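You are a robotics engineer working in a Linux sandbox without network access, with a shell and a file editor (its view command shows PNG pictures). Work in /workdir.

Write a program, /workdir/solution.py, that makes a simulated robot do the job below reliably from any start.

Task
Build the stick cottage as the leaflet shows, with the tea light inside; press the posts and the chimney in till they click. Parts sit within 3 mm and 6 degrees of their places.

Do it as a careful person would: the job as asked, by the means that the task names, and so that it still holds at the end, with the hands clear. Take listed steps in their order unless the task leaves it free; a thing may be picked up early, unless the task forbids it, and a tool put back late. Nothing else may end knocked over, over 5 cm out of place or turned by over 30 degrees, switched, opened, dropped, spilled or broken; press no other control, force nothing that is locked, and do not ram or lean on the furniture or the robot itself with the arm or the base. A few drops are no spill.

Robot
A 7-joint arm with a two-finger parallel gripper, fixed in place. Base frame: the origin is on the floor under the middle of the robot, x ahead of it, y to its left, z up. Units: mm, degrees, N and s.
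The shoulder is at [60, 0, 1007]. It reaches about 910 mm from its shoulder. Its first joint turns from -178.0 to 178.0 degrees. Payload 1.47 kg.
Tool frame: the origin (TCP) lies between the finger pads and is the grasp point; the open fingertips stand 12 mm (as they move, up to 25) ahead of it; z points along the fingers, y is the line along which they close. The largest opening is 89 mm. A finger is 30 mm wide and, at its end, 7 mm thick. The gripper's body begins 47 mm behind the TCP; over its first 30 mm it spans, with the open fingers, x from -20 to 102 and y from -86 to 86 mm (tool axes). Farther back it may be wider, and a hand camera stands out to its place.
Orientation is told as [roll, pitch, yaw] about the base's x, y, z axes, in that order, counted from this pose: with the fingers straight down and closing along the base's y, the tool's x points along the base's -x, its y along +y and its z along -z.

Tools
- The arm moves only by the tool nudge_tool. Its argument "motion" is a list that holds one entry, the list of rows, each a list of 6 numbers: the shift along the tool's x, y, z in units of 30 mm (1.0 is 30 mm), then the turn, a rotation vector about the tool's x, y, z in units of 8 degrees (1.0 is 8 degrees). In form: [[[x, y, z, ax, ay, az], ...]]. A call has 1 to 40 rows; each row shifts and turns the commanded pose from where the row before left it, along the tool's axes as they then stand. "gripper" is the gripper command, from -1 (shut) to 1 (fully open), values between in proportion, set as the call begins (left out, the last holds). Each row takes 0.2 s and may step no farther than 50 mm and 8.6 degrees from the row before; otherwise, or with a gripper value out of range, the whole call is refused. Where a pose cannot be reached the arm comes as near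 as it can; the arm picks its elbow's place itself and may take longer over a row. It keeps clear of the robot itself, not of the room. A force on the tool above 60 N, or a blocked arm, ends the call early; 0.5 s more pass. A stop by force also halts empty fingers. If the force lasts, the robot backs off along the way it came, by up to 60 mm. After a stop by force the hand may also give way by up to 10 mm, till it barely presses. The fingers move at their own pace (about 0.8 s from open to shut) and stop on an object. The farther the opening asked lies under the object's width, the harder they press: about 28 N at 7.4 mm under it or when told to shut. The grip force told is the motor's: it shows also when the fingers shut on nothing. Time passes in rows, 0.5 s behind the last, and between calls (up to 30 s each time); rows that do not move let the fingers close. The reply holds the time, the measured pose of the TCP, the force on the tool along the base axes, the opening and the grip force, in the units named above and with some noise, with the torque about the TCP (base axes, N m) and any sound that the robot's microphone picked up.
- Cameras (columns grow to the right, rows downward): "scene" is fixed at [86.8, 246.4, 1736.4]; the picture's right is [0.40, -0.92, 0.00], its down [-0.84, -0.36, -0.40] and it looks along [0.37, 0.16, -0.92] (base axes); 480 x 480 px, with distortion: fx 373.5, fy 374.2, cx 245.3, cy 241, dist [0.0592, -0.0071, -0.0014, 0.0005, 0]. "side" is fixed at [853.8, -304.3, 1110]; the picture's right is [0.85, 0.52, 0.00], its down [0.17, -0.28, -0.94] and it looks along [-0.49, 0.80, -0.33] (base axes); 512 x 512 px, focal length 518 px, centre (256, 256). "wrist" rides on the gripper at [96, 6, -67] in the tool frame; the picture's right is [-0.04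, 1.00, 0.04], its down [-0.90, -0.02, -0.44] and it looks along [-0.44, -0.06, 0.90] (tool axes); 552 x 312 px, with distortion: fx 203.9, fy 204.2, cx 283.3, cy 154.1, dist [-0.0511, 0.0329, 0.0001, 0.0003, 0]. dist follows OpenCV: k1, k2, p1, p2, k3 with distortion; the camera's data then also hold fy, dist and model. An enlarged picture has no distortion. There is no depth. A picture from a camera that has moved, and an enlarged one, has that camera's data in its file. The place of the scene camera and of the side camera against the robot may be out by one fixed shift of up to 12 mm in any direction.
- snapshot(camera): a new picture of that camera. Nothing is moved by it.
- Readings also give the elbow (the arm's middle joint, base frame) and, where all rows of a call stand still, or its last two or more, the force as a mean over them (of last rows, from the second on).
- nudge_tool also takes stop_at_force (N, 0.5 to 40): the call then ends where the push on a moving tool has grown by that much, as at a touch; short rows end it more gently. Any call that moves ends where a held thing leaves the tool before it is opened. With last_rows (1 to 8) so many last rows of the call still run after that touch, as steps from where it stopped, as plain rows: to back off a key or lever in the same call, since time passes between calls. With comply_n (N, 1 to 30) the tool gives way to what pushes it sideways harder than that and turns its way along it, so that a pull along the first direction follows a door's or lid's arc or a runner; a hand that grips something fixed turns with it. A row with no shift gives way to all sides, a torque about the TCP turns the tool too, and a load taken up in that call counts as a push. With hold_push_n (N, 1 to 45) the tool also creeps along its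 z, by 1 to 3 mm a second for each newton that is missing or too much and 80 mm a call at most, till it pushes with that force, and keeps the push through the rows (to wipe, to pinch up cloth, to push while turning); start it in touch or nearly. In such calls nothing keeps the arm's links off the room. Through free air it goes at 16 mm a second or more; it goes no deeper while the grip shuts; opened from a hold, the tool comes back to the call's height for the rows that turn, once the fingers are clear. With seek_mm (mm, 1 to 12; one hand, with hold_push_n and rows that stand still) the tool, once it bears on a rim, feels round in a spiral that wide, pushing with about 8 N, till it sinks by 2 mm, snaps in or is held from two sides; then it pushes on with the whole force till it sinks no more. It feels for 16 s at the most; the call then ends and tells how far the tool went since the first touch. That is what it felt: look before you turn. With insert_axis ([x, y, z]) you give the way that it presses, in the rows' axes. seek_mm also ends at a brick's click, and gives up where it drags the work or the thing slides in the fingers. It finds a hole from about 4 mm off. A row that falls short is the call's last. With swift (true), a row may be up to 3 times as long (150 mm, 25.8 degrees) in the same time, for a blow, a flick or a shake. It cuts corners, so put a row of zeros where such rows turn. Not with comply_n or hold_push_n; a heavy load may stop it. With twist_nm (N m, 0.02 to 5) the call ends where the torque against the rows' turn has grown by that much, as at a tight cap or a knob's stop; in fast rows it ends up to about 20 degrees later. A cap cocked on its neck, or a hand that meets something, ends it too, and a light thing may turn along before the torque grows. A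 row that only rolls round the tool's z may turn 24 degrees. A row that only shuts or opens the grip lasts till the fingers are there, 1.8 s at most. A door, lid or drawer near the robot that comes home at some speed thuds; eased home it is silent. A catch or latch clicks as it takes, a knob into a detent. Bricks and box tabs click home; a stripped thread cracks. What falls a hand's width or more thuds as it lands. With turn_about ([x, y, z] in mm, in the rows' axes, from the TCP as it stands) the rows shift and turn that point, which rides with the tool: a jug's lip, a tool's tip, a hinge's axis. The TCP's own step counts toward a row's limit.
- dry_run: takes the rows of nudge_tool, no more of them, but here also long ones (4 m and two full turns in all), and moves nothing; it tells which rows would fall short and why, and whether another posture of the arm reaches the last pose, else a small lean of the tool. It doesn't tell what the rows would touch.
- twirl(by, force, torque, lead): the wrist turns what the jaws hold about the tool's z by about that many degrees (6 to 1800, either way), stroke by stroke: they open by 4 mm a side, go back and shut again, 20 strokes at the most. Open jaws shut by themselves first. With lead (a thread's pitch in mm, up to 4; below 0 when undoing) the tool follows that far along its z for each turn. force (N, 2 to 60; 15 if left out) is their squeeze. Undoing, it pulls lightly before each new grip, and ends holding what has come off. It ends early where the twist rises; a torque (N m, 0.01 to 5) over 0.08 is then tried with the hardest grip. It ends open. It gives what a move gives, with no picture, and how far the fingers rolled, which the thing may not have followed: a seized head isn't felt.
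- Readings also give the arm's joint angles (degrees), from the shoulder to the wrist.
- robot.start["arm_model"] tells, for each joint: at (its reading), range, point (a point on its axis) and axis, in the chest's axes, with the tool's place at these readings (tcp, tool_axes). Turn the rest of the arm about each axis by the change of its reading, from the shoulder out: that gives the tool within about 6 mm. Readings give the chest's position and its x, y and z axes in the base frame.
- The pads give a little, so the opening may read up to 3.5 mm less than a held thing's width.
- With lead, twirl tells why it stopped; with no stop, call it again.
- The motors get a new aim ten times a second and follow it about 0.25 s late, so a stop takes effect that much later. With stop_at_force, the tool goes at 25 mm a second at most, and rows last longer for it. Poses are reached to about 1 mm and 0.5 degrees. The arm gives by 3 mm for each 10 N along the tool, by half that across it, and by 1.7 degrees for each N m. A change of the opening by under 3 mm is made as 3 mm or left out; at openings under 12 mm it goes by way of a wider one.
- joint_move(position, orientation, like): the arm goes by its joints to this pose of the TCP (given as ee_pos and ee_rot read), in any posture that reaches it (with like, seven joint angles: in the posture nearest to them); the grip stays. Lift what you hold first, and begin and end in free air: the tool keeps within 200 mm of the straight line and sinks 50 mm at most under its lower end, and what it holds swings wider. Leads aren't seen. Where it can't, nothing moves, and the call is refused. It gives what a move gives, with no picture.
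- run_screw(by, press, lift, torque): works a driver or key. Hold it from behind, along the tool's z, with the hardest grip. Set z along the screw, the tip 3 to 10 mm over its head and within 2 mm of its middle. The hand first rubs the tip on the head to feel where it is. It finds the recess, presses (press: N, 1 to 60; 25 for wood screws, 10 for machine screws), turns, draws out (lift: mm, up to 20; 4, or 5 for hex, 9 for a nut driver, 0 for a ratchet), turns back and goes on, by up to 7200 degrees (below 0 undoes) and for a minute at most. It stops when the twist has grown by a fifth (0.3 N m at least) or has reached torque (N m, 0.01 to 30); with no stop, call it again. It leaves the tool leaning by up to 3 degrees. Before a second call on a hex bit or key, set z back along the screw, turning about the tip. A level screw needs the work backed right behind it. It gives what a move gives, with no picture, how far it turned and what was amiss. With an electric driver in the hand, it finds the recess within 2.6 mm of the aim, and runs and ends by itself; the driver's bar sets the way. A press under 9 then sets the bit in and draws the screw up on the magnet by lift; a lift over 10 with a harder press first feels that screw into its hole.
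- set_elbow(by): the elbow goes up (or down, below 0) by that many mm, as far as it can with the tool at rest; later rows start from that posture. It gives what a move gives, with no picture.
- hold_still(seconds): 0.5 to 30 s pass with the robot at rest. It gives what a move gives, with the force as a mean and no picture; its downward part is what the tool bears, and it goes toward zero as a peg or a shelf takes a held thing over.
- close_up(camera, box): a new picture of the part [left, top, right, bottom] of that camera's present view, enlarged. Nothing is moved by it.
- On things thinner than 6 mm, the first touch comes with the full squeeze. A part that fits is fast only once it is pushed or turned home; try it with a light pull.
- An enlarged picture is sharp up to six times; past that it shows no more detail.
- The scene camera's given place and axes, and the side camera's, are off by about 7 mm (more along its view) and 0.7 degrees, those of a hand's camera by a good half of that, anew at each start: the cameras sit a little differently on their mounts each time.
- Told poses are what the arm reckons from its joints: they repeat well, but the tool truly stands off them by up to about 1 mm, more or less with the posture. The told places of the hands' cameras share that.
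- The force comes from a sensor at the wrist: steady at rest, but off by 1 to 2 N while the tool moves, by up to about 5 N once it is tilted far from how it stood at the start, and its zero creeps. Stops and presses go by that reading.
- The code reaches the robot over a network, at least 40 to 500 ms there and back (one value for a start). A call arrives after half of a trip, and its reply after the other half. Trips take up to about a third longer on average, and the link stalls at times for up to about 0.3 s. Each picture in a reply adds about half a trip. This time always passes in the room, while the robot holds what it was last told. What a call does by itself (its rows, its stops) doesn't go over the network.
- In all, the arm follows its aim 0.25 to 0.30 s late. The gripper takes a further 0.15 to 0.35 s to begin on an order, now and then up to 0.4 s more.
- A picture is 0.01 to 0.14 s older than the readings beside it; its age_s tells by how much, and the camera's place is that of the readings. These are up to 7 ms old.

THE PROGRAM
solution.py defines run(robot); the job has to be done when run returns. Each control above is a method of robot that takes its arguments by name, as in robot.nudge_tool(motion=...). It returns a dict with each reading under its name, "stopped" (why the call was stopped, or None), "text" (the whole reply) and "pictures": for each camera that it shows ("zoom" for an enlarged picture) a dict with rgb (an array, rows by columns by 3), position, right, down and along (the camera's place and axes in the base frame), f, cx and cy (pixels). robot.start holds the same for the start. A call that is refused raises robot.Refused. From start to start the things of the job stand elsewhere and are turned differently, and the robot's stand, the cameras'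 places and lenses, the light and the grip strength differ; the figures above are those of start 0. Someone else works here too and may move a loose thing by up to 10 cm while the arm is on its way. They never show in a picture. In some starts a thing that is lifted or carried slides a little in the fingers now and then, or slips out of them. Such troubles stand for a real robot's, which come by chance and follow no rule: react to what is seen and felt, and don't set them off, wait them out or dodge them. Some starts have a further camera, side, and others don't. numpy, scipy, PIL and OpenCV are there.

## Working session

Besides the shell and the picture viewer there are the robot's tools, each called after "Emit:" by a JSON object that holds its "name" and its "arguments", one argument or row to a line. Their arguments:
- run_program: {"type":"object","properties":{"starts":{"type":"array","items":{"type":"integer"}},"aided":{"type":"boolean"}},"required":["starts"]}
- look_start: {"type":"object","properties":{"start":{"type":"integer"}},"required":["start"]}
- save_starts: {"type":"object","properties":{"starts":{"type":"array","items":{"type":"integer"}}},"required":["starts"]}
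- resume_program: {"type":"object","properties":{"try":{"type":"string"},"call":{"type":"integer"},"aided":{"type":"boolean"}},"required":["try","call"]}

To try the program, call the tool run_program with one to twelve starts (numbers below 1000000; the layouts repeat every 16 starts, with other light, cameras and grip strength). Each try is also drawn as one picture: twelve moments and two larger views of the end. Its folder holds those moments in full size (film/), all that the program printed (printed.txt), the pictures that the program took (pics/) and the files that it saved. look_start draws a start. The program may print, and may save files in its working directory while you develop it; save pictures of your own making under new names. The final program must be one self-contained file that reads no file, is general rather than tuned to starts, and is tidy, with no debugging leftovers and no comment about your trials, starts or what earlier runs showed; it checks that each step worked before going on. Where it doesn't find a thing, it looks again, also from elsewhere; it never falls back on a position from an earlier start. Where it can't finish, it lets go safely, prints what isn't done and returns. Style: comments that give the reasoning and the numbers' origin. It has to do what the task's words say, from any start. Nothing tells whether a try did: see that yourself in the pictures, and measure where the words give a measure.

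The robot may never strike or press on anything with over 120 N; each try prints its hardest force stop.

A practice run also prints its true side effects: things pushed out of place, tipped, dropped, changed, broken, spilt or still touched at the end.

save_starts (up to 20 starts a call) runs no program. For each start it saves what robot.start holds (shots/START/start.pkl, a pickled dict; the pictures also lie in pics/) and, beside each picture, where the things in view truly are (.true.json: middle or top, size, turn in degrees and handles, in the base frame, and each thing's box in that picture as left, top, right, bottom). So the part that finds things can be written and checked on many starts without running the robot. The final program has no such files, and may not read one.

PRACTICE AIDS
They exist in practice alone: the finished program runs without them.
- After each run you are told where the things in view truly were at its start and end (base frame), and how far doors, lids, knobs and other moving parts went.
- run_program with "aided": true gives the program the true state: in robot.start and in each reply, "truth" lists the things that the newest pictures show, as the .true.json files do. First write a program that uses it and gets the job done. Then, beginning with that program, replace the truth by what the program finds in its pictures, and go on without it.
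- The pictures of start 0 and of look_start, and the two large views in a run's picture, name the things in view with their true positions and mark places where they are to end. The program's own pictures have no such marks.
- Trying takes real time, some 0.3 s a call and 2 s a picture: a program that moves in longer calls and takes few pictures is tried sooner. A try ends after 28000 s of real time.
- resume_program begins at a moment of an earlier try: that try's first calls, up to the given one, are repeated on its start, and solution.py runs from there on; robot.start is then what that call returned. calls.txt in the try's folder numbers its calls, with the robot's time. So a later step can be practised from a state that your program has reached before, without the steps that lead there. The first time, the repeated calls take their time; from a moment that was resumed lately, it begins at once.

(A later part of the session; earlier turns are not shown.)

```bash
cd /workdir && cat src/50_scene.py src/60_setup.py
```

```text
# ----------------------------------------------------------------------------
# What stands where, and how the hand gets about without touching it.
# ----------------------------------------------------------------------------


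@dataclass(eq=False)
class Part:
    name: str
    shape: Shape
    kind: Kind = None
    pose: np.ndarray = None   # None while it isn't known where the part is
    seated: bool = False
    fallen: bool = False      # it has slipped out and hasn't been in the hand since
    last_seen: np.ndarray = None
    blotches: np.ndarray = None

    def lose(self):
        self.last_seen, self.pose = self.pose, None

    @property
    def middle(self):
        return apply(self.pose, self.shape.middle)

    @property
    def corners(self):
        return apply(self.pose, self.shape.hull)


class Scene:
    def __init__(self, base_pose, scale):
        self.scale = scale
        self.base = Part("baseboard", baseboard_shape(scale), pose=base_pose, seated=True)
        self.kit = base_pose @ shift(0, -20 * scale, -16 * scale)   # stops hold the baseboard there
        self.holders = Part("holders", holders_shape(scale), pose=self.kit)
        self.levels = base_pose[2, 3] - scale * np.array([25, 16, 0])   # table, kit board, baseboard
        # In the order in which they are best looked for: large and plainly coloured ones first.
        stock = [(1, "roof", roof_shape(scale), ROOF)]
        stock += [(count, name, panel_shape(colour, scale), panel_kind(colour)) for count, name, colour in
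                  ((1, "plain wall", "pink"), (2, "window panel", "teal"), (1, "door panel", "yellow"))]
        stock += [(1, "chimney", chimney_shape(scale), CHIMNEY), (2, "fence", fence_shape(scale), FENCE),
                  (1, "tea light", light_shape(scale), LIGHT), (4, "post", post_shape(scale), POST)]
        self.parts = [Part(*rest) for count, *rest in stock for _ in range(count)]
        # The leaflet leans back behind the kit board; this sheet lies before it wherever it stands there.
        x, z = (a.ravel() for a in np.meshgrid(np.arange(-320, 321, 10), np.arange(0, 291, 10)))
        leaflet = np.c_[x, 185 + 0.45 * z, z]
        # A wall stands at the table's left end, 650 from the kit's middle.
        y, z = (a.ravel() for a in np.meshgrid(np.arange(-400, 401, 25), np.arange(0, 601, 25)))
        self.bounds = apply(self.kit, np.vstack([leaflet, np.c_[0 * y - 630, y, z]]))

    def floor(self, points, spread=0.0):
        """The height of the table, kit board or baseboard under each point."""
        height = np.full(len(points), self.levels[0])
        for T, half, level in ((self.kit, (440, 160), self.levels[1]), (self.base.pose, (95, 110), self.levels[2])):
            height[np.all(np.abs(apply(inv(T), points)[:, :2]) < self.scale * np.array(half) + spread, axis=1)] = level
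        return height

    def grounded(self, part, T):
        """The pose of a lying part, lifted out of the floor: heights are seen to a millimetre only, and
        the fingertips have little more than that to take a thin one by."""
        corners = apply(T, part.shape.hull)
        sunk = np.max(self.floor(corners, spread=-3.0) - corners[:, 2])
        return raised(T, np.clip(sunk, 0, 2)) if abs(T[2, 2]) < 0.7 else T

    def in_work_area(self, points, margin=0.0):
        """Whether the points lie over the table about the kit, between its front edge and the leaflet."""
        x, y = apply(inv(self.kit), points)[:, :2].T
        return (np.abs(x) < 590 + margin) & (y > -205 - margin) & (y < np.where(np.abs(x) < 330, 168, 270) + margin)

    def holder_poses(self, part):
        return [self.kit @ pose(T[:3, 3] * self.scale, T[:3, :3]) for T in part.kind.holders]

    def fits_at(self, part, T, margin=4.0):
        """Whether the part would keep clear of all other parts at that pose."""
        neighbours = [apply(P, shape.skin) for shape, P in self.things(self.base, self.holders, part)]
        return all(part.shape.depth(apply(inv(T), points)).min() > margin for points in neighbours)

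    def free_holders(self, part):
        return [T for T in self.holder_poses(part) if self.fits_at(part, T)]

    def in_holder(self, part, T):
        return any(norm((T - H)[:3, 3]) < 6 and min(gap(T @ spin, H)[1] for spin in part.kind.spins) < 8
                   for H in self.holder_poses(part))

    def things(self, *without):
        """(shape, pose) of all that is known, as it may hide things in a picture."""
        return [(p.shape, p.pose) for p in (self.base, self.holders, *self.parts)
                if p.pose is not None and p not in without]

    def obstacles(self, *without):
        return np.vstack([self.bounds] + [apply(T, shape.skin) for shape, T in self.things(self.base, *without)])

    def ceiling(self, *without):
        """The height that no loose part exceeds, wherever someone may have put it since it was seen."""
        loose = [p for p in self.parts if not p.seated and p not in without]
        return self.levels[1] + max((np.ptp(p.shape.corners[:, 2]) for p in loose), default=0)

    def floor_room(self, tool, opening):
        """How far the hand stays over the floor, even if it leans by a degree more than it should."""
        local = hand_boxes(round(opening))[2]
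        points = apply(tool, local)
        return np.min(points[:, 2] - self.floor(points, spread=2.0) + np.radians(np.minimum(local[:, 2], 0)))


def room(points, tool, opening, enough=15.0):
    """The distance between the hand and the nearest of the points, up to enough."""
    middles, halves, edges = hand_boxes(round(opening))
    points = points[points[:, 2] > (edges @ tool[2, :3]).min() + tool[2, 3] - enough]
    local = between((points - tool[:3, 3]) @ tool[:3, :3], (middles - halves).min(0) - enough, (middles + halves).max(0) + enough)
    if not len(local):
        return enough
    outside = np.maximum(np.abs(local[:, None] - middles) - halves, 0)
    return min(enough, np.sqrt(np.einsum("ijk,ijk->ij", outside, outside).min()))


class Pilot:
    """Takes the hand, and what it holds, from place to place."""

    def __init__(self, arm, scene):
        self.arm, self.scene = arm, scene

    def crossing(self, start, goal, q_start, q_goal):
        """A straight way on which the hand turns as the joints would turn it, so that the wrist
        goes round on the side where it has room. It starts and ends gently."""
        shares = np.linspace(0, 1, 13)
        turns = [self.arm.chain(q_start + (q_goal - q_start) * share)[0] for share in shares]
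        miss = offset(turns[0], start)[3:], offset(turns[-1], goal)[3:]
        marks = [pose(start[:3, 3] + (goal - start)[:3, 3] * share,
                      (turn(*(miss[0] * (1 - share) + miss[1] * share)) @ T)[:3, :3]) for share, T in zip(shares, turns)]
        rows = np.cumsum([0] + [max(d / 40, a / 7.5, 1e-3) for d, a in map(gap, marks, marks[1:])])
        n = int(rows[-1]) + 2
        paces = np.r_[0.5, np.ones(n - 2), 0.5]
        at = np.interp(np.cumsum(paces) / paces.sum() * rows[-1], rows, np.arange(13))
        return [nudged(marks[i], offset(marks[i], marks[i + 1]) * (a - i)) for a in at for i in [min(int(a), 11)]]

    def routes(self, goal, opening):
        """Ways, as the legs up and onward, that pass 12 mm clear of everything, from the lowest on. The fingers
        take the opening on the way across. Carrying low keeps a fall short, should the part slip out."""
        arm, scene, start, held = self.arm, self.scene, self.arm.aim, self.arm.held
        points = scene.obstacles(held)
        tree = cKDTree(points) if held else None
        distance, turned = gap(start, raised(goal, start[2, 3] - goal[2, 3]))
        ceiling = scene.ceiling(held) + 4 if distance > 25 or turned > 15 else -np.inf
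        openings = np.linspace(opening, arm.opening, 1 + round(abs(opening - arm.opening) / 20))

        def clear(T, margin):
            T = arm.eased(T, arm.in_hand)
            for width in openings:
                lowest = apply(T, hand_boxes(round(width))[2])[:, 2].min()
                if lowest < ceiling or scene.floor_room(T, width) < margin or room(points, T, width) < margin:
                    return False
            if not held:
                return True
            skin = apply(T @ arm.in_hand, held.shape.skin[::3])
            return (np.min(skin[:, 2] - np.maximum(scene.floor(skin, spread=margin) + 0.6 * margin, ceiling)) > 0
                    and tree.query(skin, distance_upper_bound=margin)[0].min() > 0.8 * margin)

        def column(a, b, width):
            """The upright way, or None. The arm cuts corners, so where it is tight it goes slowly and stops at both ends."""
            free = min(room(points, T, width) for T in line_to(a, b, 5))
            return line_to(a, b, 30) if free > 12 else [a, a, *line_to(a, b, 10), b] if free > 1.5 else None

        level = max(start[2, 3], goal[2, 3])
        highest = max(level, scene.levels[0] + 380)
        while level <= highest:
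            a, b = raised(start, level - start[2, 3]), raised(goal, level - goal[2, 3])
            level += 15
            if not (clear(a, 10) and clear(b, 10)) or (q := arm.posture(arm.eased(b, arm.in_hand))) is None:
                continue
            across = self.crossing(a, b, arm.joints, q)
            if all(clear(T, 12) for p, q in zip([a] + across, across[:-1]) for T in line_to(p, q, 12, 4)):
                up, down = column(raised(start, min(7, a[2, 3] - start[2, 3])), a, arm.opening), column(b, goal, opening)
                if up is None or down is None:
                    return
                wait = 4 + len(openings) - len(across) if len(openings) > 1 else 0   # rows, for the fingers
                yield up, across + [b] * wait + down
                level += 60

    def try_to_go(self, goal, opening=None, onward=()):
        """Take a clear way that the arm can follow, and go on from through the onward poses, if there is one."""
        arm = self.arm
        arm.raise_elbow()
        for up, way in self.routes(goal, arm.opening if opening is None else opening):
            if arm.can_follow(up + way + list(onward)):
                if opening is not None and abs(opening - arm.opening) > 4 and up[-1][2, 3] > arm.aim[2, 3] + 1:
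                    arm.follow(up, rest=0)
                    up = []
                arm.follow(up + way, opening=opening)
                return True
        note('   no route')  #DBG
        return False

    def go(self, goal, opening=None, onward=()):
        """Move to a pose in free air; the fingers take the opening on the way."""
        if not self.try_to_go(goal, opening, onward):
            self.go_round(goal)
            if not self.try_to_go(goal, opening, onward):
                raise NoWay("there is no clear way for the arm")

    def go_round(self, goal):
        """Take up the goal's posture by the joints, high over the kit and at an easy reach."""
        arm = self.arm

        def aloft(T):
            for reach in (450, 550, 380, 620):
                spot = arm.shoulder + reach * unit(arm.wrist(T) * (1, 1, 0)) + 247 * T[:3, 2]
                high = pose((*spot[:2], self.scene.levels[0] + 340), T[:3, :3])
                if (q := arm.posture(high)) is not None:
                    return high, q
            raise NoWay("there is no clear way for the arm")

        if arm.aim[2, 3] < self.scene.levels[0] + 320 and not self.try_to_go(aloft(arm.aim)[0]):
            raise NoWay("there is no clear way up for the arm")
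        arm.swing(*aloft(goal))

    def viewpoints(self, target, azimuth, elevation, distance, centred, facing):
        """Clear poses that put the camera about there with the target in view, beside the fingers; best first."""
        arm, points = self.arm, self.scene.obstacles()
        # Slopes of the sight line in the tool's axes: the picture's middle lies at 0.49 toward the fingers.
        low, high = ((-0.55, -0.12), (-0.35, 0.12)) if centred else ((-0.62, -0.36), (-0.2, 0.36))
        for aside, higher, farther in ((0, 0, 1), (20, 5, 1), (-20, 5, 1), (0, 10, 1.25), (45, 8, 1.1), (-45, 8, 1.1),
                                       (0, 20, 1.5), (90, 10, 1.3), (-90, 10, 1.3), (180, 0, 1.4)):
            sight = -(turn(0, 0, azimuth + aside) @ turn(0, -elevation - higher, 0))[:3, 0]
            options = []
            for side in np.arange(0, 360, 45) + azimuth + aside if facing is None else [facing]:
                R = hand_facing(side)
                local = sight @ R
                wanted = R @ unit([*np.clip(local[:2] / local[2], low, high), 1])
                lean = angle(wanted, sight)
                R = turn(*(unit(np.cross(wanted, sight)) * lean))[:3, :3] @ R
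                T = pose(target - sight * distance * farther - R @ arm.mount[:3, 3], R)
                if self.scene.floor_room(T, FULL_OPENING) > 20 and room(points, T, FULL_OPENING, 20) >= 20:
                    if (q := arm.posture(T)) is not None and q[3] > 46:
                        options.append((np.abs(q - arm.joints).max() + 3 * lean, T))
            yield from (T for _, T in sorted(options, key=lambda option: option[0])[:2])

    def view_from(self, target, azimuth, elevation, distance, centred=False, facing=None):
        """Bring the camera to look at the target from about that side. Gives False if the arm can't."""
        for T in self.viewpoints(target, azimuth, elevation, distance, centred, facing):
            with suppress(Mishap):
                if abs(self.arm.joints[2]) > 80:   # the shoulder has turned over, which raising the elbow can't undo
                    self.go_round(T)
                if self.try_to_go(T, FULL_OPENING):
                    return True
        return False

    def look_round(self, centre, distance):
        """Wide views of a place from four sides, beginning on the side where the camera is."""
        views = []
        for aside in np.array([65, 150, -150, -65]) * (1 if self.arm.joints[6] < 0 else -1):
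            if self.view_from(centre, self.outward(centre) + aside, 54, distance, centred=True):
                views += self.arm.tiles()
        return views

    def outward(self, point):
        """The azimuth from the robot to that point."""
        return heading(point - self.arm.shoulder)


# ----------------------------------------------------------------------------
# Finding the baseboard, and setting the wrist camera right on it.
# ----------------------------------------------------------------------------

USUAL_SCALE = 0.955   # a first guess only: kits differ by a few percent


def largest_patch(view, colour):
    contours = cv2.findContours(np.uint8(likeness(view.rgb(), colour) > 0.5), cv2.RETR_EXTERNAL, cv2.CHAIN_APPROX_NONE)[0]
    return max(contours, key=cv2.contourArea)[:, 0].astype(float) if contours else None


def spot_baseboard(view, shape):
    """The baseboard's pose from one view that shows all of it, or None."""
    patch = largest_patch(view, "green")
    if patch is None or len(patch) < 100:
        return None
    # Laid on any level plane the patch is a rectangle; its size there tells how far down the true plane is.
    level = view.on_level(patch, view.eye[2] - 300)
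    middle, sides, yaw = cv2.minAreaRect(level[:, :2].astype(np.float32))
    stretch = np.sum((shape.high - shape.low)[:2]) / max(sum(sides), 1)
    middle = view.eye + (np.array([*middle, view.eye[2] - 300]) - view.eye) * stretch
    fits = [fit(shape, pose(middle) @ turn(0, 0, yaw + quarter), [view], slack=(10, 10, 20, 1, 1, 5),
                reaches=(8, 4, 2, 1)) for quarter in (0, 90, 180, 270)]
    T, share = max(fits, key=lambda f: f[1])
    return T if share > 0.65 else None


def find_baseboard(arm):
    """Look down from high up: first toward the green that the scene camera shows, then all round."""
    size = arm.robot.start["pictures"]["scene"]["rgb"].shape
    overview = View(arm.robot.close_up(camera="scene", box=[0, 0, size[1], size[0]])["pictures"]["zoom"])
    patch = largest_patch(overview, "green")
    pixel = overview.size / 2 if patch is None else patch.mean(0)
    toward = heading(overview.on_level(pixel, arm.shoulder[2] - 260)[0] - arm.shoulder)   # at about a table's height
    shape = baseboard_shape(USUAL_SCALE)
    for aside, reach in itertools.product((0, -35, 35, -70, 70), (440, 330)):
        azimuth = toward + aside
        place = arm.shoulder + turn(0, 0, azimuth)[:3, 0] * reach + 120 * UP
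        T = pose(place, hand_facing(azimuth)) @ turn(0, 20, 0)   # tipped so that the camera looks down
        if (q := arm.posture(T)) is None:
            continue
        try:
            arm.swing(T, q)
        except NoWay:
            continue
        view = arm.enlarge()
        if (found := spot_baseboard(view, shape)) is not None:
            scene = Scene(pose(found[:3, 3]) @ turn(0, 0, heading(found[:3, 0])), USUAL_SCALE)
            arm.balance = colour_balance(view, scene)
            return scene
    raise Mishap("the baseboard is nowhere to be seen")


def colour_balance(view, scene):
    """Gains that give the kit board beside the baseboard its own bluish grey, as it shows next to white."""
    spots = [(x, y, 0) for x in range(-135, 136, 9) for y in range(-153, 154, 9) if abs(x) > 108 or y < -105]
    pixels = view.project(apply(scene.kit, np.array(spots) * scene.scale))
    colours = view.rgb(pixels[view.holds(pixels)][None])[0]
    return np.array([0.935, 1, 1.04]) / np.median(colours / np.maximum(colours[:, 1:2], 1), axis=0)


def feel_lawn(pilot):
    """The baseboard's height, by a light touch with the shut fingertips where a picture shows bare lawn."""
    arm, scene = pilot.arm, pilot.scene
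    view = arm.look(scene.base.corners)
    spots = apply(scene.base.pose, np.array([(0, 75, 0), (55, 28, 0), (-55, 28, 0)]) * scene.scale)
    bare = likeness(view.rgb(view.project(spots[:, None] + lathe((7, 0), (14, 0), (21, 0)))), "green").mean(1)
    spot = spots[bare.argmax()]
    T = pose(spot + fingertip(0) * UP, hand_facing(pilot.outward(spot)))
    pilot.go(raised(T, 130), opening=0)
    arm.move(raised(T, 10))
    if not arm.move(raised(T, -8), step=2, touch=3):
        raise Mishap("the baseboard isn't felt where it is seen")
    height = arm.tool[2, 3] - fingertip(0)
    arm.move(raised(T, 130))
    return height


def calibrate(arm, guess):
    """The wrist camera's told place is some 4 mm out, and the sockets allow little more than 1. Views of
    the baseboard from all round and one touch give its true place, the baseboard's pose and the kit's scale."""
    pilot, shape, rough = Pilot(arm, guess), guess.base.shape, guess.base.pose
    outward, matches = pilot.outward(rough[:3, 3]), []
    # Turning the hand shows where the camera sits on it; shifting it unturned, sideways and up, shows the scale.
    # The distances keep the fingertips over the tallest parts, which aren't located yet.
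    for facing, aside, elevation, distance in (
            (0, 180, 80, 430), (-110, 180, 70, 430), (-110, 180, 55, 300), (-110, -50, 50, 310), (0, -90, 50, 310),
            (0, 180, 58, 300), (0, 0, 65, 260), (0, 90, 50, 310), (110, 50, 50, 310), (110, 180, 55, 300),
            (110, 180, 70, 430)):
        if not pilot.view_from(rough[:3, 3], outward + aside, elevation, distance, facing=outward + facing):
            continue
        view = arm.look(guess.base.corners, 18)
        T = spot_baseboard(view, shape)
        if T is not None:
            line = outline(view, shape, T, spacing=4)
            found, quality = find_edges(view, line, T, 2)
            matches.append((view, line, found, quality * view.grain(T[:3, 3])))
    if len(matches) < 5:
        raise Mishap("the baseboard shows too badly to measure it")
    # Unknowns, with how far each may be expected off: the baseboard's pose, the camera's, the scale,
    # and for each view what the arm's reckoning of its own pose is out by.
    spread = np.r_[30, 30, 30, 0.01, 0.01, 5, 4, 4, 4, 0.5, 0.5, 0.5, 0.05, ([0.4] * 3 + [0.06] * 3) * len(matches)]

    def misses(x, height):
        T, correction, rows = nudged(rough, x[:6]), nudged(np.eye(4), x[6:12]), []
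        for (view, line, found, weight), error in zip(matches, x[13:].reshape(-1, 6)):
            view.camera = nudged(view.told, error) @ correction
            points = apply(T if height is None else raised(T, height - T[2, 3]), line.points * (1 + x[12]))
            rows.append(np.sum((view.project(points) - found) * line.normals, axis=1) * weight)
        return np.r_[np.arcsinh(np.concatenate(rows) / 0.5), x / spread]   # false edges count for less

    def solve(x, height=None):
        x = least_squares(misses, x, x_scale=spread, args=(height,), ftol=1e-5).x
        if height is not None:
            x[2] = height - rough[2, 3]
        note('calibration', x[:13], 'scale', str(USUAL_SCALE * (1 + x[12]))[:6], 'mad', 0.3 * np.median(np.abs(misses(x, height))))  #DBG
        arm.correction = nudged(np.eye(4), x[6:12])
        return x, Scene(nudged(rough, x[:6]), USUAL_SCALE * (1 + x[12]))

    x, seen = solve(np.zeros(len(spread)))
    return solve(x, feel_lawn(Pilot(arm, seen)))[1]
```

```bash
cd /workdir && cat src/70_finding.py
```

```text
# ----------------------------------------------------------------------------
# Finding loose parts, however they lie, in views from several sides.
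# ----------------------------------------------------------------------------

SURE = 0.58   # how well a part has to show to count as found


def paint_cue(view, part, scene):
    """Two layers: where the part's paint shows and no known thing accounts for it, and where the view counts:
    not on the fingers, and not far off."""
    rgb, colour, level = view.rgb(), part.kind.colour, scene.levels[0]
    like = likeness(rgb, colour)
    pixels = np.dstack(np.meshgrid(*[(np.arange(64) + 0.5) / 64 * n for n in view.size])).reshape(-1, 2)
    ground = view.on_level(pixels, level)
    counts = ramp(norm(ground - view.eye, axis=1), 650, 450)
    if colour in ("wood", "white"):
        # The table has these colours too, but over wide and even areas; the floor and the leaflet are left out.
        value, grain = np.maximum.reduce(cv2.split(rgb)), 1.2 * (view.eye[2] - level) / view.f
        window = np.ones((int(6 / grain) * 2 + 1,) * 2, np.uint8)
        contrast = 1 - cv2.erode(value, window) / (cv2.dilate(value, window) + 1)
        like *= ramp(contrast, 0.18, 0.35) if colour == "wood" else ramp(contrast, 0.05, 0.12)
        counts *= scene.in_work_area(ground, 5)
    for paint in ("pink", "red") if colour in ("pink", "red") else [colour]:   # in some light these two look alike
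        like[view.silhouette(scene.things(part), paint)] *= 0.35
    free = ~view.silhouette(view.hand)
    free[[0, -1]] = free[:, [0, -1]] = False
    free = free * cv2.resize(np.float32(255 * counts).reshape(64, 64), tuple(view.size))
    return cv2.merge([np.uint8(like * free), np.uint8(free)])


def coverage(views, cues, points, normals=None):
    """For each row of points, the share that shows in the paint; with normals, of those that face the camera.
    Fewer than two views don't count in full."""
    sums, middles = np.zeros((len(points), 2)), points.mean(1)
    levels = None if normals is None else np.sum(points * normals, axis=2)
    for view, cue in zip(views, cues):
        rows = view.holds(view.project(middles), -0.25 * view.f)
        if rows.any():
            pixels = cv2.perspectiveTransform(np.float32(points[rows]), view.matrix)
            if normals is not None:
                pixels[normals[rows] @ view.eye < levels[rows] + 50] = -1   # nor at a grazing angle
            sums[rows] += cv2.reduce(sample(cue, pixels), 1, cv2.REDUCE_AVG, dtype=cv2.CV_32F)[:, 0] / 255
    return sums[:, 0] / np.maximum(sums[:, 1] + 0.3, 2.3)


@lru_cache(maxsize=None)
def painted_points(shape, colour, count=60):
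    """Points spread evenly over those faces of the shape that have the paint, drawn in a little."""
    points = Shape([(colour, c) for c, paint in zip(shape.solids, shape.colours) if paint == colour]).skin
    points = points[shape.depth(points) > -0.1]
    chosen, distance = [], norm(points - points.mean(0), axis=1)
    for _ in range(count):
        chosen.append(points[distance.argmax()])
        distance = np.minimum(distance, norm(points - chosen[-1], axis=1))
    return chosen + (points.mean(0) - chosen) * min(0.1, 4 / shape.radius)


def likely_poses(part, views, scene, centre, reach):
    """Poses within reach of the centre at which all views show the part's paint, each with that share.
    For every way of lying, random ones are tried, and the best are shaken, less and less, into place."""
    kind, random = part.kind, np.random.default_rng(0)
    cues = [paint_cue(view, part, scene) for view in views]
    model = painted_points(part.shape, kind.colour) - part.shape.middle
    hull = part.shape.hull - part.shape.middle

    x, y = (a.ravel() for a in np.meshgrid(*[np.arange(-reach, reach, 6.0)] * 2))
    ground = (centre + np.c_[x, y, 0 * x])[np.hypot(x, y) < reach]
    ground = ground[scene.in_work_area(ground)]
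    ground[:, 2] = scene.floor(ground)
    seeds = np.vstack([ground + h * UP for h in np.arange(3, 20 + 1.2 * part.shape.radius, 9)])
    odds = coverage(views, cues, seeds[:, None])
    if not np.any(odds > 0.2):
        return []

    def merit(R, at):
        lowest = at[:, 2] + (R[:, 2] @ hull.T).min(1)
        sunk, afloat = scene.levels[0] - 1 - lowest, lowest - scene.floor(at) - 3
        # Of the roof, the gables and the ridge hide the far slope; other parts have their paint all round.
        normals = unit(np.sign(model) * EX + 1.4 * UP) @ R.transpose(0, 2, 1) if kind is ROOF else None
        return (coverage(views, cues, at[:, None] + model @ R.transpose(0, 2, 1), normals) * scene.in_work_area(at, 15)
                - 0.03 * np.maximum(sunk, 0) - 0.003 * np.clip(afloat, 0, 25))

    def best_apart(R, at, score, count, apart):
        """The best tries that differ in place or in how the part's bulk lies."""
        bulk = (R @ np.cov(model.T) @ R.transpose(0, 2, 1)).reshape(-1, 9) / model.std()
        marks, left, chosen = np.c_[at, bulk / 2, R[:, :, 2] * 10], score.copy(), []
        for _ in range(count):
            chosen.append(left.argmax())
            left[norm(marks - marks[chosen[-1]], axis=1) < apart] = -9
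        return R[chosen], at[chosen], score[chosen]

    found, count = [], 2500
    ways = [(rest, False) for rest in (UPRIGHT, *kind.rests, None)] + [(UPRIGHT, True), (None, True)]
    for rest, aloft in ways:   # None: leaning any way; aloft: on top of other things
        if rest is None:
            R = Rotation.from_quat(random.normal(size=(count, 4))).as_matrix()
        else:
            R = Rotation.from_rotvec(np.outer(random.uniform(0, 2 * np.pi, count), UP)).as_matrix() @ rest[:3, :3]
        at = seeds[random.choice(len(seeds), count, p=odds ** 6 / np.sum(odds ** 6))]
        at = at - np.einsum("nij,nj->ni", R, model[random.integers(len(model), size=count)])
        if not aloft:
            at[:, 2] = scene.floor(at) - (R[:, 2] @ hull.T).min(1)
        R, at, score = best_apart(R, at, merit(R, at), 12, 10)
        for size in np.geomspace(max(5, part.shape.radius / 7), 0.8, 15):
            jolts = random.normal(size=(12, 24, 6)) * size * random.random((12, 24, 1))
            jolts[:, 0] = 0
            jolts[..., 2:5] *= aloft or rest is None
            turns = Rotation.from_rotvec(jolts[..., 3:].reshape(-1, 3) * 1.5 / part.shape.radius).as_matrix()
            R, at = turns @ R.repeat(24, axis=0), (at[:, None] + jolts[..., :3]).reshape(-1, 3)
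            score = merit(R, at)
            best = np.arange(12) * 24 + score.reshape(-1, 24).argmax(1)
            R, at, score = R[best], at[best], score[best]
        for axes, middle, painted in zip(*best_apart(R, at, score, 3, 14)):
            T = pose(middle, axes) @ pose(-part.shape.middle)
            if not any(np.allclose(T, other) for other, _ in found):
                found.append((T, painted))
    enough = max(0.15, 0.7 * max(painted for _, painted in found))
    return [(T, painted) for T, painted in found if painted > enough]


def unrest(part, T):
    """By how many degrees the part leans out of the nearest way in which it can lie on a level top."""
    return min(angle(T[2, :3], (rest @ spin)[2, :3]) for rest in [UPRIGHT, *part.kind.rests] for spin in part.kind.spins)


def mottling(part, T, views):
    """The light and dark blotches in a panel's paint, on a millimetre grid; zero where unseen. Both faces have the same."""
    x, z = np.meshgrid(np.arange(-55, 56.0), np.linspace(0, 79.2, 80))
    smooth = np.abs(np.abs(x) - 36) > 5   # beside the battens and their shadows
    pattern, middle, scale = np.zeros(x.shape), apply(T, part.shape.middle), part.shape.high[2] / 79.2
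    for view in views:
        facing = unit(view.eye - middle) @ T[:3, 1]
        pixels = view.project(apply(T, np.dstack([x, 0 * x + 1.2 * np.sign(facing), z]) * scale))
        rgb = view.rgb(pixels)
        bare = smooth * cv2.erode(np.float32(view.holds(pixels) & (likeness(rgb, part.kind.colour) > 0.9)), np.ones((7, 7)))
        shade = np.log(rgb.max(2) + 1)
        # Against the mean along each stick, so that the seams between the sticks cancel out.
        mean = cv2.blur(shade * bare, (25, 1)) / (cv2.blur(bare, (25, 1)) + 1e-6)
        pattern += bare * np.clip(shade - mean, -0.06, 0.06) * facing ** 2 / max(view.grain(middle), 0.4)
    return pattern


def upended(part, T, views):
    """Whether a panel without a door, whose outline is the same either way up, has its foot where the pose has its top.
    It is first seen standing in its holder; after a fall, the blotches noted then tell."""
    if part.blotches is None:
        return T[2, 2] < 0

    def match(a, b):
        return np.sum(a * b) / (norm(a[b != 0]) * norm(b[a != 0]) + 1e-9)

    seen = mottling(part, T, views)
    return np.argmax([match(part.blotches, seen[::rows, ::columns]) for rows in (1, -1) for columns in (1, -1)]) > 1


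def ends_shown(shape, T, views, others, body):
    """The share of the outline beyond that span of z that has an edge in the views."""
    shown = []
    for view in views:
        line = outline(view, shape, T, others, spacing=3)
        if len(line.points) > 5:
            quality = find_edges(view, line, T, max(2.5, 0.6 / view.grain(apply(T, shape.middle))))[1]
            shown.extend(np.minimum(2 * quality, 1)[(line.points[:, 2] < body[0]) | (line.points[:, 2] > body[1])])
    return sum(shown) / (len(shown) + 10)


def spot(part, views, scene, centre, reach, hunches=()):
    """The part's likeliest pose in these views, by paint and then by outline, and how well it shows (0 to 1)."""
    shape, others, body = part.shape, scene.things(part), np.array(part.kind.body) * scene.scale
    pivot = shift(0, 0, np.mean(body if len(body) else painted_points(shape, part.kind.colour)[:, 2]))

    def nearest_views(T):
        middle = apply(T, shape.middle)
        return sorted((v for v in views if v.holds(v.project(middle), -20)), key=lambda v: v.grain(middle))[:7]

    def tried(T, painted):
        reaches = (9, 6, 4, 2, 1) if shape.radius > 60 else (4, 3, 2, 1)
        T, share = fit(shape, T, nearest_views(T), others, (4, 4, 4, 8, 8, 15), reaches)
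        note('   cand', part.name, apply(inv(scene.kit) @ T, shape.middle).round(), round(angle(T[:3, 2], UP)), painted, share)  #DBG
        corners = apply(T, shape.hull)
        sunk = np.max(np.minimum(scene.floor(corners, spread=-3.0), scene.levels[1]) - corners[:, 2])
        return T, painted, np.sqrt(painted * share) - 0.05 * ramp(unrest(part, T), 10, 40) - 0.2 * ramp(sunk, 2.5, 6)

    found = []
    for T, painted in [(T, 0.7) for T in hunches] + likely_poses(part, views, scene, centre, reach):
        found.append(tried(T, painted))
        if found[-1][2] > 0.68:   # wrong poses stay under 0.6
            break
    if not found:
        return None, 0.0
    # A poor fit may be off by a stick's width. And the paint hardly tells how a post is turned about its length,
    # or which end of a part is which.
    jumps = [pose(way * shape.radius / 6) for way in (EX, -EX, EY, -EY, UP, -UP)] if found[-1][2] <= 0.68 else []
    for changes in (jumps, jumps, [turn(0, 0, 30), turn(0, 0, 60)] if part.kind is POST else [], [UPRIGHT, ON_HEAD]):
        T, painted, _ = max(found, key=lambda f: f[2])
        found += [tried(T @ pivot @ Q @ inv(pivot), painted) for Q in changes]
    T, painted, quality = max(found, key=lambda f: f[2] + 0.03 * f[0][2, 2])   # in doubt, the right way up
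    other_way = T @ pivot @ ON_HEAD @ inv(pivot)
    if len(body):
        other_way = tried(other_way, painted)[0]
        this, that = (ends_shown(shape, P, nearest_views(T), others, body) for P in (T, other_way))
        note('   ends', float(this), float(that))  #DBG
        T = other_way if that > this + 0.05 else T
    if part.kind.colour in ("pink", "teal"):
        T = other_way if upended(part, T, views) else T
        if part.blotches is None and quality >= SURE:
            part.blotches = mottling(part, T, views)
    return scene.grounded(part, T), quality
```

```bash
cd /workdir && cat src/75_planning.py
```

```text
# ----------------------------------------------------------------------------
# Choosing how to take a part so that the same hold can put it where it belongs.
# ----------------------------------------------------------------------------

PAD_HALF_WIDTH = 15.5
LEAST_ROOM = 1.2    # between the hand and other things
FLOOR_ROOM = 0.4    # under the fingertips; should they touch, the arm gives
DEPTHS = (8, 5, 3, 2, 1.4, 1)   # how far within a pad's edge a part may be held where there is no room for more
LEAN = 13.0         # of a panel left on a post: it then stands even at a friction of 0.15
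EASY = 55.0         # the cost up to which a plan needs no second thought; standing a part up costs about 35


@dataclass
class Plan:
    taking: np.ndarray   # the tool's pose in the part's frame as the fingers close
    hold: np.ndarray     # the same once the part has turned to the pads
    approach: float      # the opening with which the hand comes
    width: float         # of the part between the pads
    spin: np.ndarray     # which of the part's like-looking turns goes to the goal
    short: float         # how far over the goal the hand has to let go
    release: float       # the opening with which it leaves
    cost: float


def backed_off(tool, distance):
    """The tool drawn back from a part, as nearly upward as the fingers on both sides of it allow."""
    across = tool[:3, 1]
    away = unit(UP - across[2] * across) if abs(across[2]) < 0.7 else -tool[:3, 2]
    return pose(away * distance) @ tool


def levelled(part, T):
    """The same pose for a round part, but spun so that its y is level."""
    if part.kind.folds != ROUND or abs(T[2, 2]) > 0.99:
        return T
    return T @ turn(0, 0, heading(T[2, :3]))


def pad_places(grip, width):
    """Where on the pads the anchor may lie: arrays of the cost, and of the tool's shift from the anchor."""
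    costs, shifts = [], []
    for bite, inset, side in itertools.product({grip.bite, *DEPTHS}, (PAD_HALF_WIDTH, 11, *DEPTHS), (1, -1)):
        if grip.least <= bite <= grip.bite and inset >= max(grip.least, min(bite, 3)) and side * inset > -PAD_HALF_WIDTH:
            costs.append(grip.cost + 40 * (1 / (bite + 1) - 1 / (grip.bite + 1) + 1 / (inset + 1) - 1 / (PAD_HALF_WIDTH + 1)))
            shifts.append(shift(side * (PAD_HALF_WIDTH - inset), 0, bite - fingertip(width)))
    return np.array(costs), np.array(shifts)


@lru_cache(maxsize=1)
def holds(part, scale):
    """Arrays of cost, width, askew, taking and hold, with a row for each grip, side of approach and place on the pads."""
    rows = []
    for grip in part.kind.grips:
        anchor, edgewise = np.array(grip.anchor) * scale, grip.width > 50
        for askew in range(-grip.askew, grip.askew + 1, 6 if edgewise else 3):
            width = grip.width * scale * np.cos(np.radians(askew * edgewise))
            costs, shifts = pad_places(grip, width)
            if askew and not edgewise:   # a part that has yet to turn needs the full bite
                costs, shifts = (a[shifts[:, 2, 3] == shifts[:, 2, 3].max()] for a in (costs, shifts))
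            for swing in range(-165, 181, 15):
                ahead = turn(*grip.axis * swing)[:3, :3] @ (EY if grip.axis[2] else -UP)
                square = pose(anchor, np.c_[np.cross(grip.axis, ahead), grip.axis, ahead])
                taking, hold = square @ turn(askew, 0, 0), square
                if edgewise:   # it stays askew, so the hand goes deeper until both edges are on the pads
                    deeper = EY * np.sign(ahead[1]) * width / 2 * abs(np.tan(np.radians(askew)))
                    taking = hold = pose(anchor) @ turn(*np.cross(grip.axis, EY) * askew) @ pose(deeper - anchor) @ square
                # The camera sees the pads from 49 degrees off the fingers; end on, it can't tell where a peg points.
                blind = part.kind.clicks and abs((square @ turn(0, -49, 0))[2, 2]) > 0.92
                rows.append((costs + 1.5 * abs(askew) + 25 * blind, 0 * costs + width, 0 * costs + askew,
                             taking @ shifts, hold @ shifts))
    return [np.concatenate(column) for column in zip(*rows)]


def slant(tool):
    return np.degrees(np.arccos(np.clip(-tool[..., 2, 2], -1, 1)))


def slant_cost(tool):
    """A hand that lies nearly flat brings the wrist close to the table and to the robot's stand."""
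    return slant(tool) ** 2 / 150 + 0.7 * np.maximum(slant(tool) - 60, 0)


def strain(joints):
    """A cost for a wrist turned near its end or near straight, and for an elbow near straight or folded."""
    return (0.2 * max(0, abs(joints[6]) - 135) + 0.3 * max(0, 20 - joints[5])
            + 0.3 * max(0, 55 - joints[3], joints[3] - 150))


class Planner:
    def __init__(self, arm, scene, part, shunned=()):
        self.arm, self.scene, self.part = arm, scene, part
        self.shunned = shunned   # tool poses that have been tried in vain
        self.points = scene.obstacles(part)
        self.spins = np.array(part.kind.spins)
        self.berths, self.postures = {}, {}

    def is_shunned(self, tool):
        return any(distance < 25 and turned < 12 for distance, turned in (gap(tool, T) for T in self.shunned))

    def berth(self, tool, width, spare):
        """If the hand has room at this pose to open and to leave upward: (cost, opening)."""
        if (key := (tool.round(1).tobytes(), spare)) in self.berths:
            return self.berths[key]
        options = []
        if self.scene.floor_room(tool, width) >= FLOOR_ROOM and not self.is_shunned(tool):
            hand = apply(tool, hand_boxes(round(FULL_OPENING))[2])
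            near = between(self.points, hand.min(0) - 25, hand.max(0) + 25)
            for play in (2, 3, 0.7 * spare, spare):   # on each side of the part
                opening = np.clip(width + 2 * play, 12, FULL_OPENING)   # the fingers get to less than 12 mm only by way of more
                if self.scene.floor_room(tool, opening) < FLOOR_ROOM or room(near, tool, opening, 3) < LEAST_ROOM:
                    break
                free = min(room(near, backed_off(tool, d), opening, 8) for d in (0, 10, 20, 35, 55, 80))
                if free < LEAST_ROOM:
                    break
                options.append((40 * (1 / free - 1 / 8) + 40 * (1 / play - 1 / spare), opening))
        return self.berths.setdefault(key, min(options, default=None))

    def posture(self, tool, hold, guided):
        """Joint angles for this pose if the arm can also lift the part from there, or None. Far out it has to lean
        for that: a groove's 0.6 mm of play allow 0.7 degrees at the bottom and 4 at its mouth, so far up."""
        q = None
        for height, lean in ((130, 12), (guided, 4), (0, 0.7)):
            T = self.arm.eased(raised(tool, height), inv(hold))
            if gap(T, tool)[1] > lean:
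                return None
            if (key := ((T[:3] * (10, 10, 10, 0.1)).round() + 0.0).tobytes()) not in self.postures:
                self.postures[key] = self.arm.posture(T)
            if (q := self.postures[key]) is None:
                return None
        return q

    def possible(self, tools, widths, most_slant, most_roll):
        """A quick sieve for an array of tool poses (holds by spins): within reach, and the fingertips over the floor."""
        can = (slant(tools) < most_slant) & (np.abs(tools[..., 2, 1]) < np.sin(np.radians(most_roll))) & self.arm.reaches(tools)
        for x, side in itertools.product((-PAD_HALF_WIDTH, PAD_HALF_WIDTH), (-1, 1)):
            width = widths[np.nonzero(can)[0]]
            corner = np.c_[0 * width + x, side * (width / 2 + 6.5), fingertip(width), 0 * width + 1]
            tips = np.einsum("nij,nj->ni", tools[can][:, :3], corner)
            can[can] = tips[:, 2] - self.scene.floor(tips, spread=2.0) >= FLOOR_ROOM
        return can

    def plan(self, start, goal, may_drop, dearest=np.inf):
        """The cheapest way to bring the part from one pose to another in one hold, or None.
        An upright hand, a full bite, room all round and joints far from their ends are cheap."""
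        starts, goals = levelled(self.part, start) @ self.spins, levelled(self.part, goal) @ self.spins
        costs, widths, askews, takings, holdings = holds(self.part, self.scene.scale)
        picks, places = starts @ takings[:, None], goals @ holdings[:, None]
        can_pick, can_place = self.possible(picks, widths, 80, 62), self.possible(places, widths, 92, 26)
        if self.scene.in_holder(self.part, start):   # there it can't turn to the pads
            can_pick[np.abs(askews) > 3] = False
        least = costs + sum(np.where(can, slant_cost(T), np.inf).min(1) for can, T in ((can_pick, picks), (can_place, places)))
        best, drops = None, [short for short in (0, 1.5, 3, 6, 12, 24, 48) if short <= may_drop]
        for i in np.argsort(least):
            if least[i] >= dearest - 2:
                break
            width, taking, hold = widths[i], takings[i], holdings[i]
            takes = [(T, *berth) for T in picks[i, can_pick[i]] if (berth := self.berth(T, width, 9))]
            if not takes or room(self.part.shape.skin, hold, width + 8, 2) < 1:   # the part itself may be in the way
                continue
            puts = []
            for end in goals[can_place[i]]:
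                for short in drops:
                    if berth := self.berth(raised(end @ hold, short), width, 5):
                        puts.append((end, short, *berth))
                        break
            for (T, take_cost, approach), (end, short, put_cost, release) in itertools.product(takes, puts):
                total = costs[i] + slant_cost(T) + slant_cost(end @ hold) + take_cost + put_cost + 3 * np.sqrt(short)
                if (total > dearest or (q := self.posture(T, hold, 20)) is None
                        or (p := self.posture(end @ hold, hold, may_drop + 6)) is None):
                    continue
                total += strain(q) + strain(p) + np.abs(q - p).max() / 60
                if total < dearest:
                    spun, dearest = inv(start) @ T @ inv(taking), total
                    best = Plan(spun @ taking, spun @ hold, approach, width, inv(goal) @ end @ inv(spun), short, release, total)
        return best

    def free_spots(self, count=2):
        """Level places at an easy reach with the most room round them."""
        scene, reach = self.scene, self.part.shape.radius + 8
        x, y = (a.ravel() for a in np.meshgrid(np.arange(-420, 421, 15.0), np.arange(-120, 121, 15.0)))
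        spots = apply(scene.kit, np.c_[x, y, 0 * x])
        spots = spots[(scene.floor(spots, reach) == scene.levels[1]) & (scene.floor(spots, -reach) == scene.levels[1])]
        tall = self.points[self.points[:, 2] > scene.levels[1] + 22]
        free, airy = (cKDTree(points[:, :2]).query(spots[:, :2])[0] for points in (self.points, tall))
        merit = np.minimum(free, reach + 20) + 0.4 * np.minimum(airy, 150) - 0.1 * np.abs(norm(spots - self.arm.shoulder, axis=1) - 600)
        merit[free < reach] = -np.inf
        while count and merit.size and merit.max() > -np.inf:
            yield (best := spots[merit.argmax()])
            merit[norm(spots - best, axis=1) < 120], count = -np.inf, count - 1

    def waystations(self):
        """Poses in which the part can be put down safely: in a free holder, or lying on the kit board."""
        part = self.part
        yield from self.scene.free_holders(part) if part.kind.steady else self.leaning_poses()
        for at, rest, yaw in itertools.product(self.free_spots(), part.kind.steady, (0, 45, -45, 90, -90, 135, -135, 180)):
            T = turn(0, 0, heading(at - self.arm.shoulder) - 90 + yaw) @ rest @ pose(-part.shape.middle)
            if not (yaw and rest is UPRIGHT and part.kind.folds == ROUND):
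                yield pose(at - UP * apply(T, part.shape.hull)[:, 2].min()) @ T

    def leaning_poses(self):
        """A panel is too thin to stand free, and its holders have no lead-in. It is stood on its end instead and
        leant on a post like a ladder, which any hold can do and from where it can be taken by its faces."""
        scene, shape = self.scene, self.part.shape
        posts = [p.pose for p in scene.parts if p.kind is POST and p.seated]
        foot = shift(0, -(8 + 84 * np.tan(np.radians(LEAN))) * scene.scale - 3, 0)   # 2 mm clear until it is let go
        for post, side, end in itertools.product(posts[::-1], (0, 90, -90), (90, -90)):
            T = pose(post[:3, 3], scene.base.pose[:3, :3]) @ turn(0, 0, side) @ foot @ turn(-LEAN, 0, 0)
            T = T @ shift(0, 0, shape.high[0]) @ turn(0, end, 0) @ pose(-shape.middle)
            if scene.fits_at(self.part, T, margin=0.5):
                yield T

    def detour(self, start, goal, may_drop, direct_cost=np.inf, stops=2):
        """Where no one hold will do well: a place to put the part down and take it anew, and the plan to get there."""
        best, dearest, stations = None, 1.3 * direct_cost, []
        for station in self.waystations():
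            if onward := self.plan(station, goal, may_drop, min(direct_cost - 15, 2 * EASY)):
                stations.append((onward.cost, station))
        stations.sort(key=lambda option: option[0])
        for onward_cost, station in stations:
            if there := self.plan(start, station, 3, dearest - onward_cost):
                best, dearest = (station, there), there.cost + onward_cost
        for _, station in stations[:2] if dearest == np.inf and stops > 1 else ():
            best = best or self.detour(start, station, 3, stops=stops - 1)
        return best

    def ways_out(self):
        """Level shifts that take the part farther into the open without running it into anything, the best first."""
        scene, part = self.scene, self.part
        skin = apply(part.pose, part.shape.skin[::3])
        near, tall = cKDTree(self.points), cKDTree(self.points[self.points[:, 2] > scene.levels[1] + 22, :2])

        def snags(points):
            return np.sum((near.query(points, distance_upper_bound=3)[0] < 3) | (points[:, 2] < scene.floor(points) - 2))

        options, at_first = [], snags(skin)
        for way, length in itertools.product([turn(0, 0, a)[:3, 0] for a in range(0, 360, 15)], (45, 80, 120)):
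            end = skin + way * length
            if all(scene.in_work_area(end.mean(0) - np.outer((15, 40), scene.kit[:3, 1]))):   # and well back from the table's edge
                snagged = sum(max(0, snags(skin + way * d) - at_first) for d in range(5, length + 1, 5))
                airy = np.minimum(tall.query(end[:, :2])[0], 80).mean()
                options.append((3 * np.sqrt(snagged) - airy + 0.1 * abs(norm(end.mean(0) - self.arm.shoulder) - 600), way * length))
        return [by for _, by in sorted(options, key=lambda option: option[0])]

    def shove(self):
        """For a part that the open hand can't get at: a pose in which the shut fingertips stand on the floor beside it,
        and the shift by which they can push it into the open. None if there is no such pose."""
        scene, skin = self.scene, apply(self.part.pose, self.part.shape.skin)

        def passes(points, start, end):
            return all(room(points, T, 0, 3) > 2 for T in line_to(end, start, 6)[::-1])

        leans = (UPRIGHT, turn(0, 25, 0), turn(0, -25, 0), turn(18, 0, 0), turn(-18, 0, 0), turn(0, 45, 0))
        for by, lean, side in itertools.product(self.ways_out()[:30], leans, (90, -90, 0, 180, 45, -45, 135, -135)):
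            way = unit(by)
            T = pose(self.part.middle, hand_facing(heading(way) + side)) @ lean @ shift(0, 0, -fingertip(0))
            for _ in range(50):
                T = pose(-3 * way) @ T
                T = raised(T, 0.5 - scene.floor_room(T, 0))
                if passes(skin, T, raised(T, 100)):
                    break
            end = pose(by) @ T
            if (room(skin, pose(12 * way) @ T, 0) == 0 and not self.is_shunned(T)
                    and all(scene.floor_room(P, 0) > 0 for P in line_to(T, end, 6))
                    and passes(self.points, T, end)
                    and all(passes(self.points, P, raised(P, 100)) and self.posture(P, np.eye(4), 20) is not None
                            for P in (T, end))):
                return T, by
        return None
```

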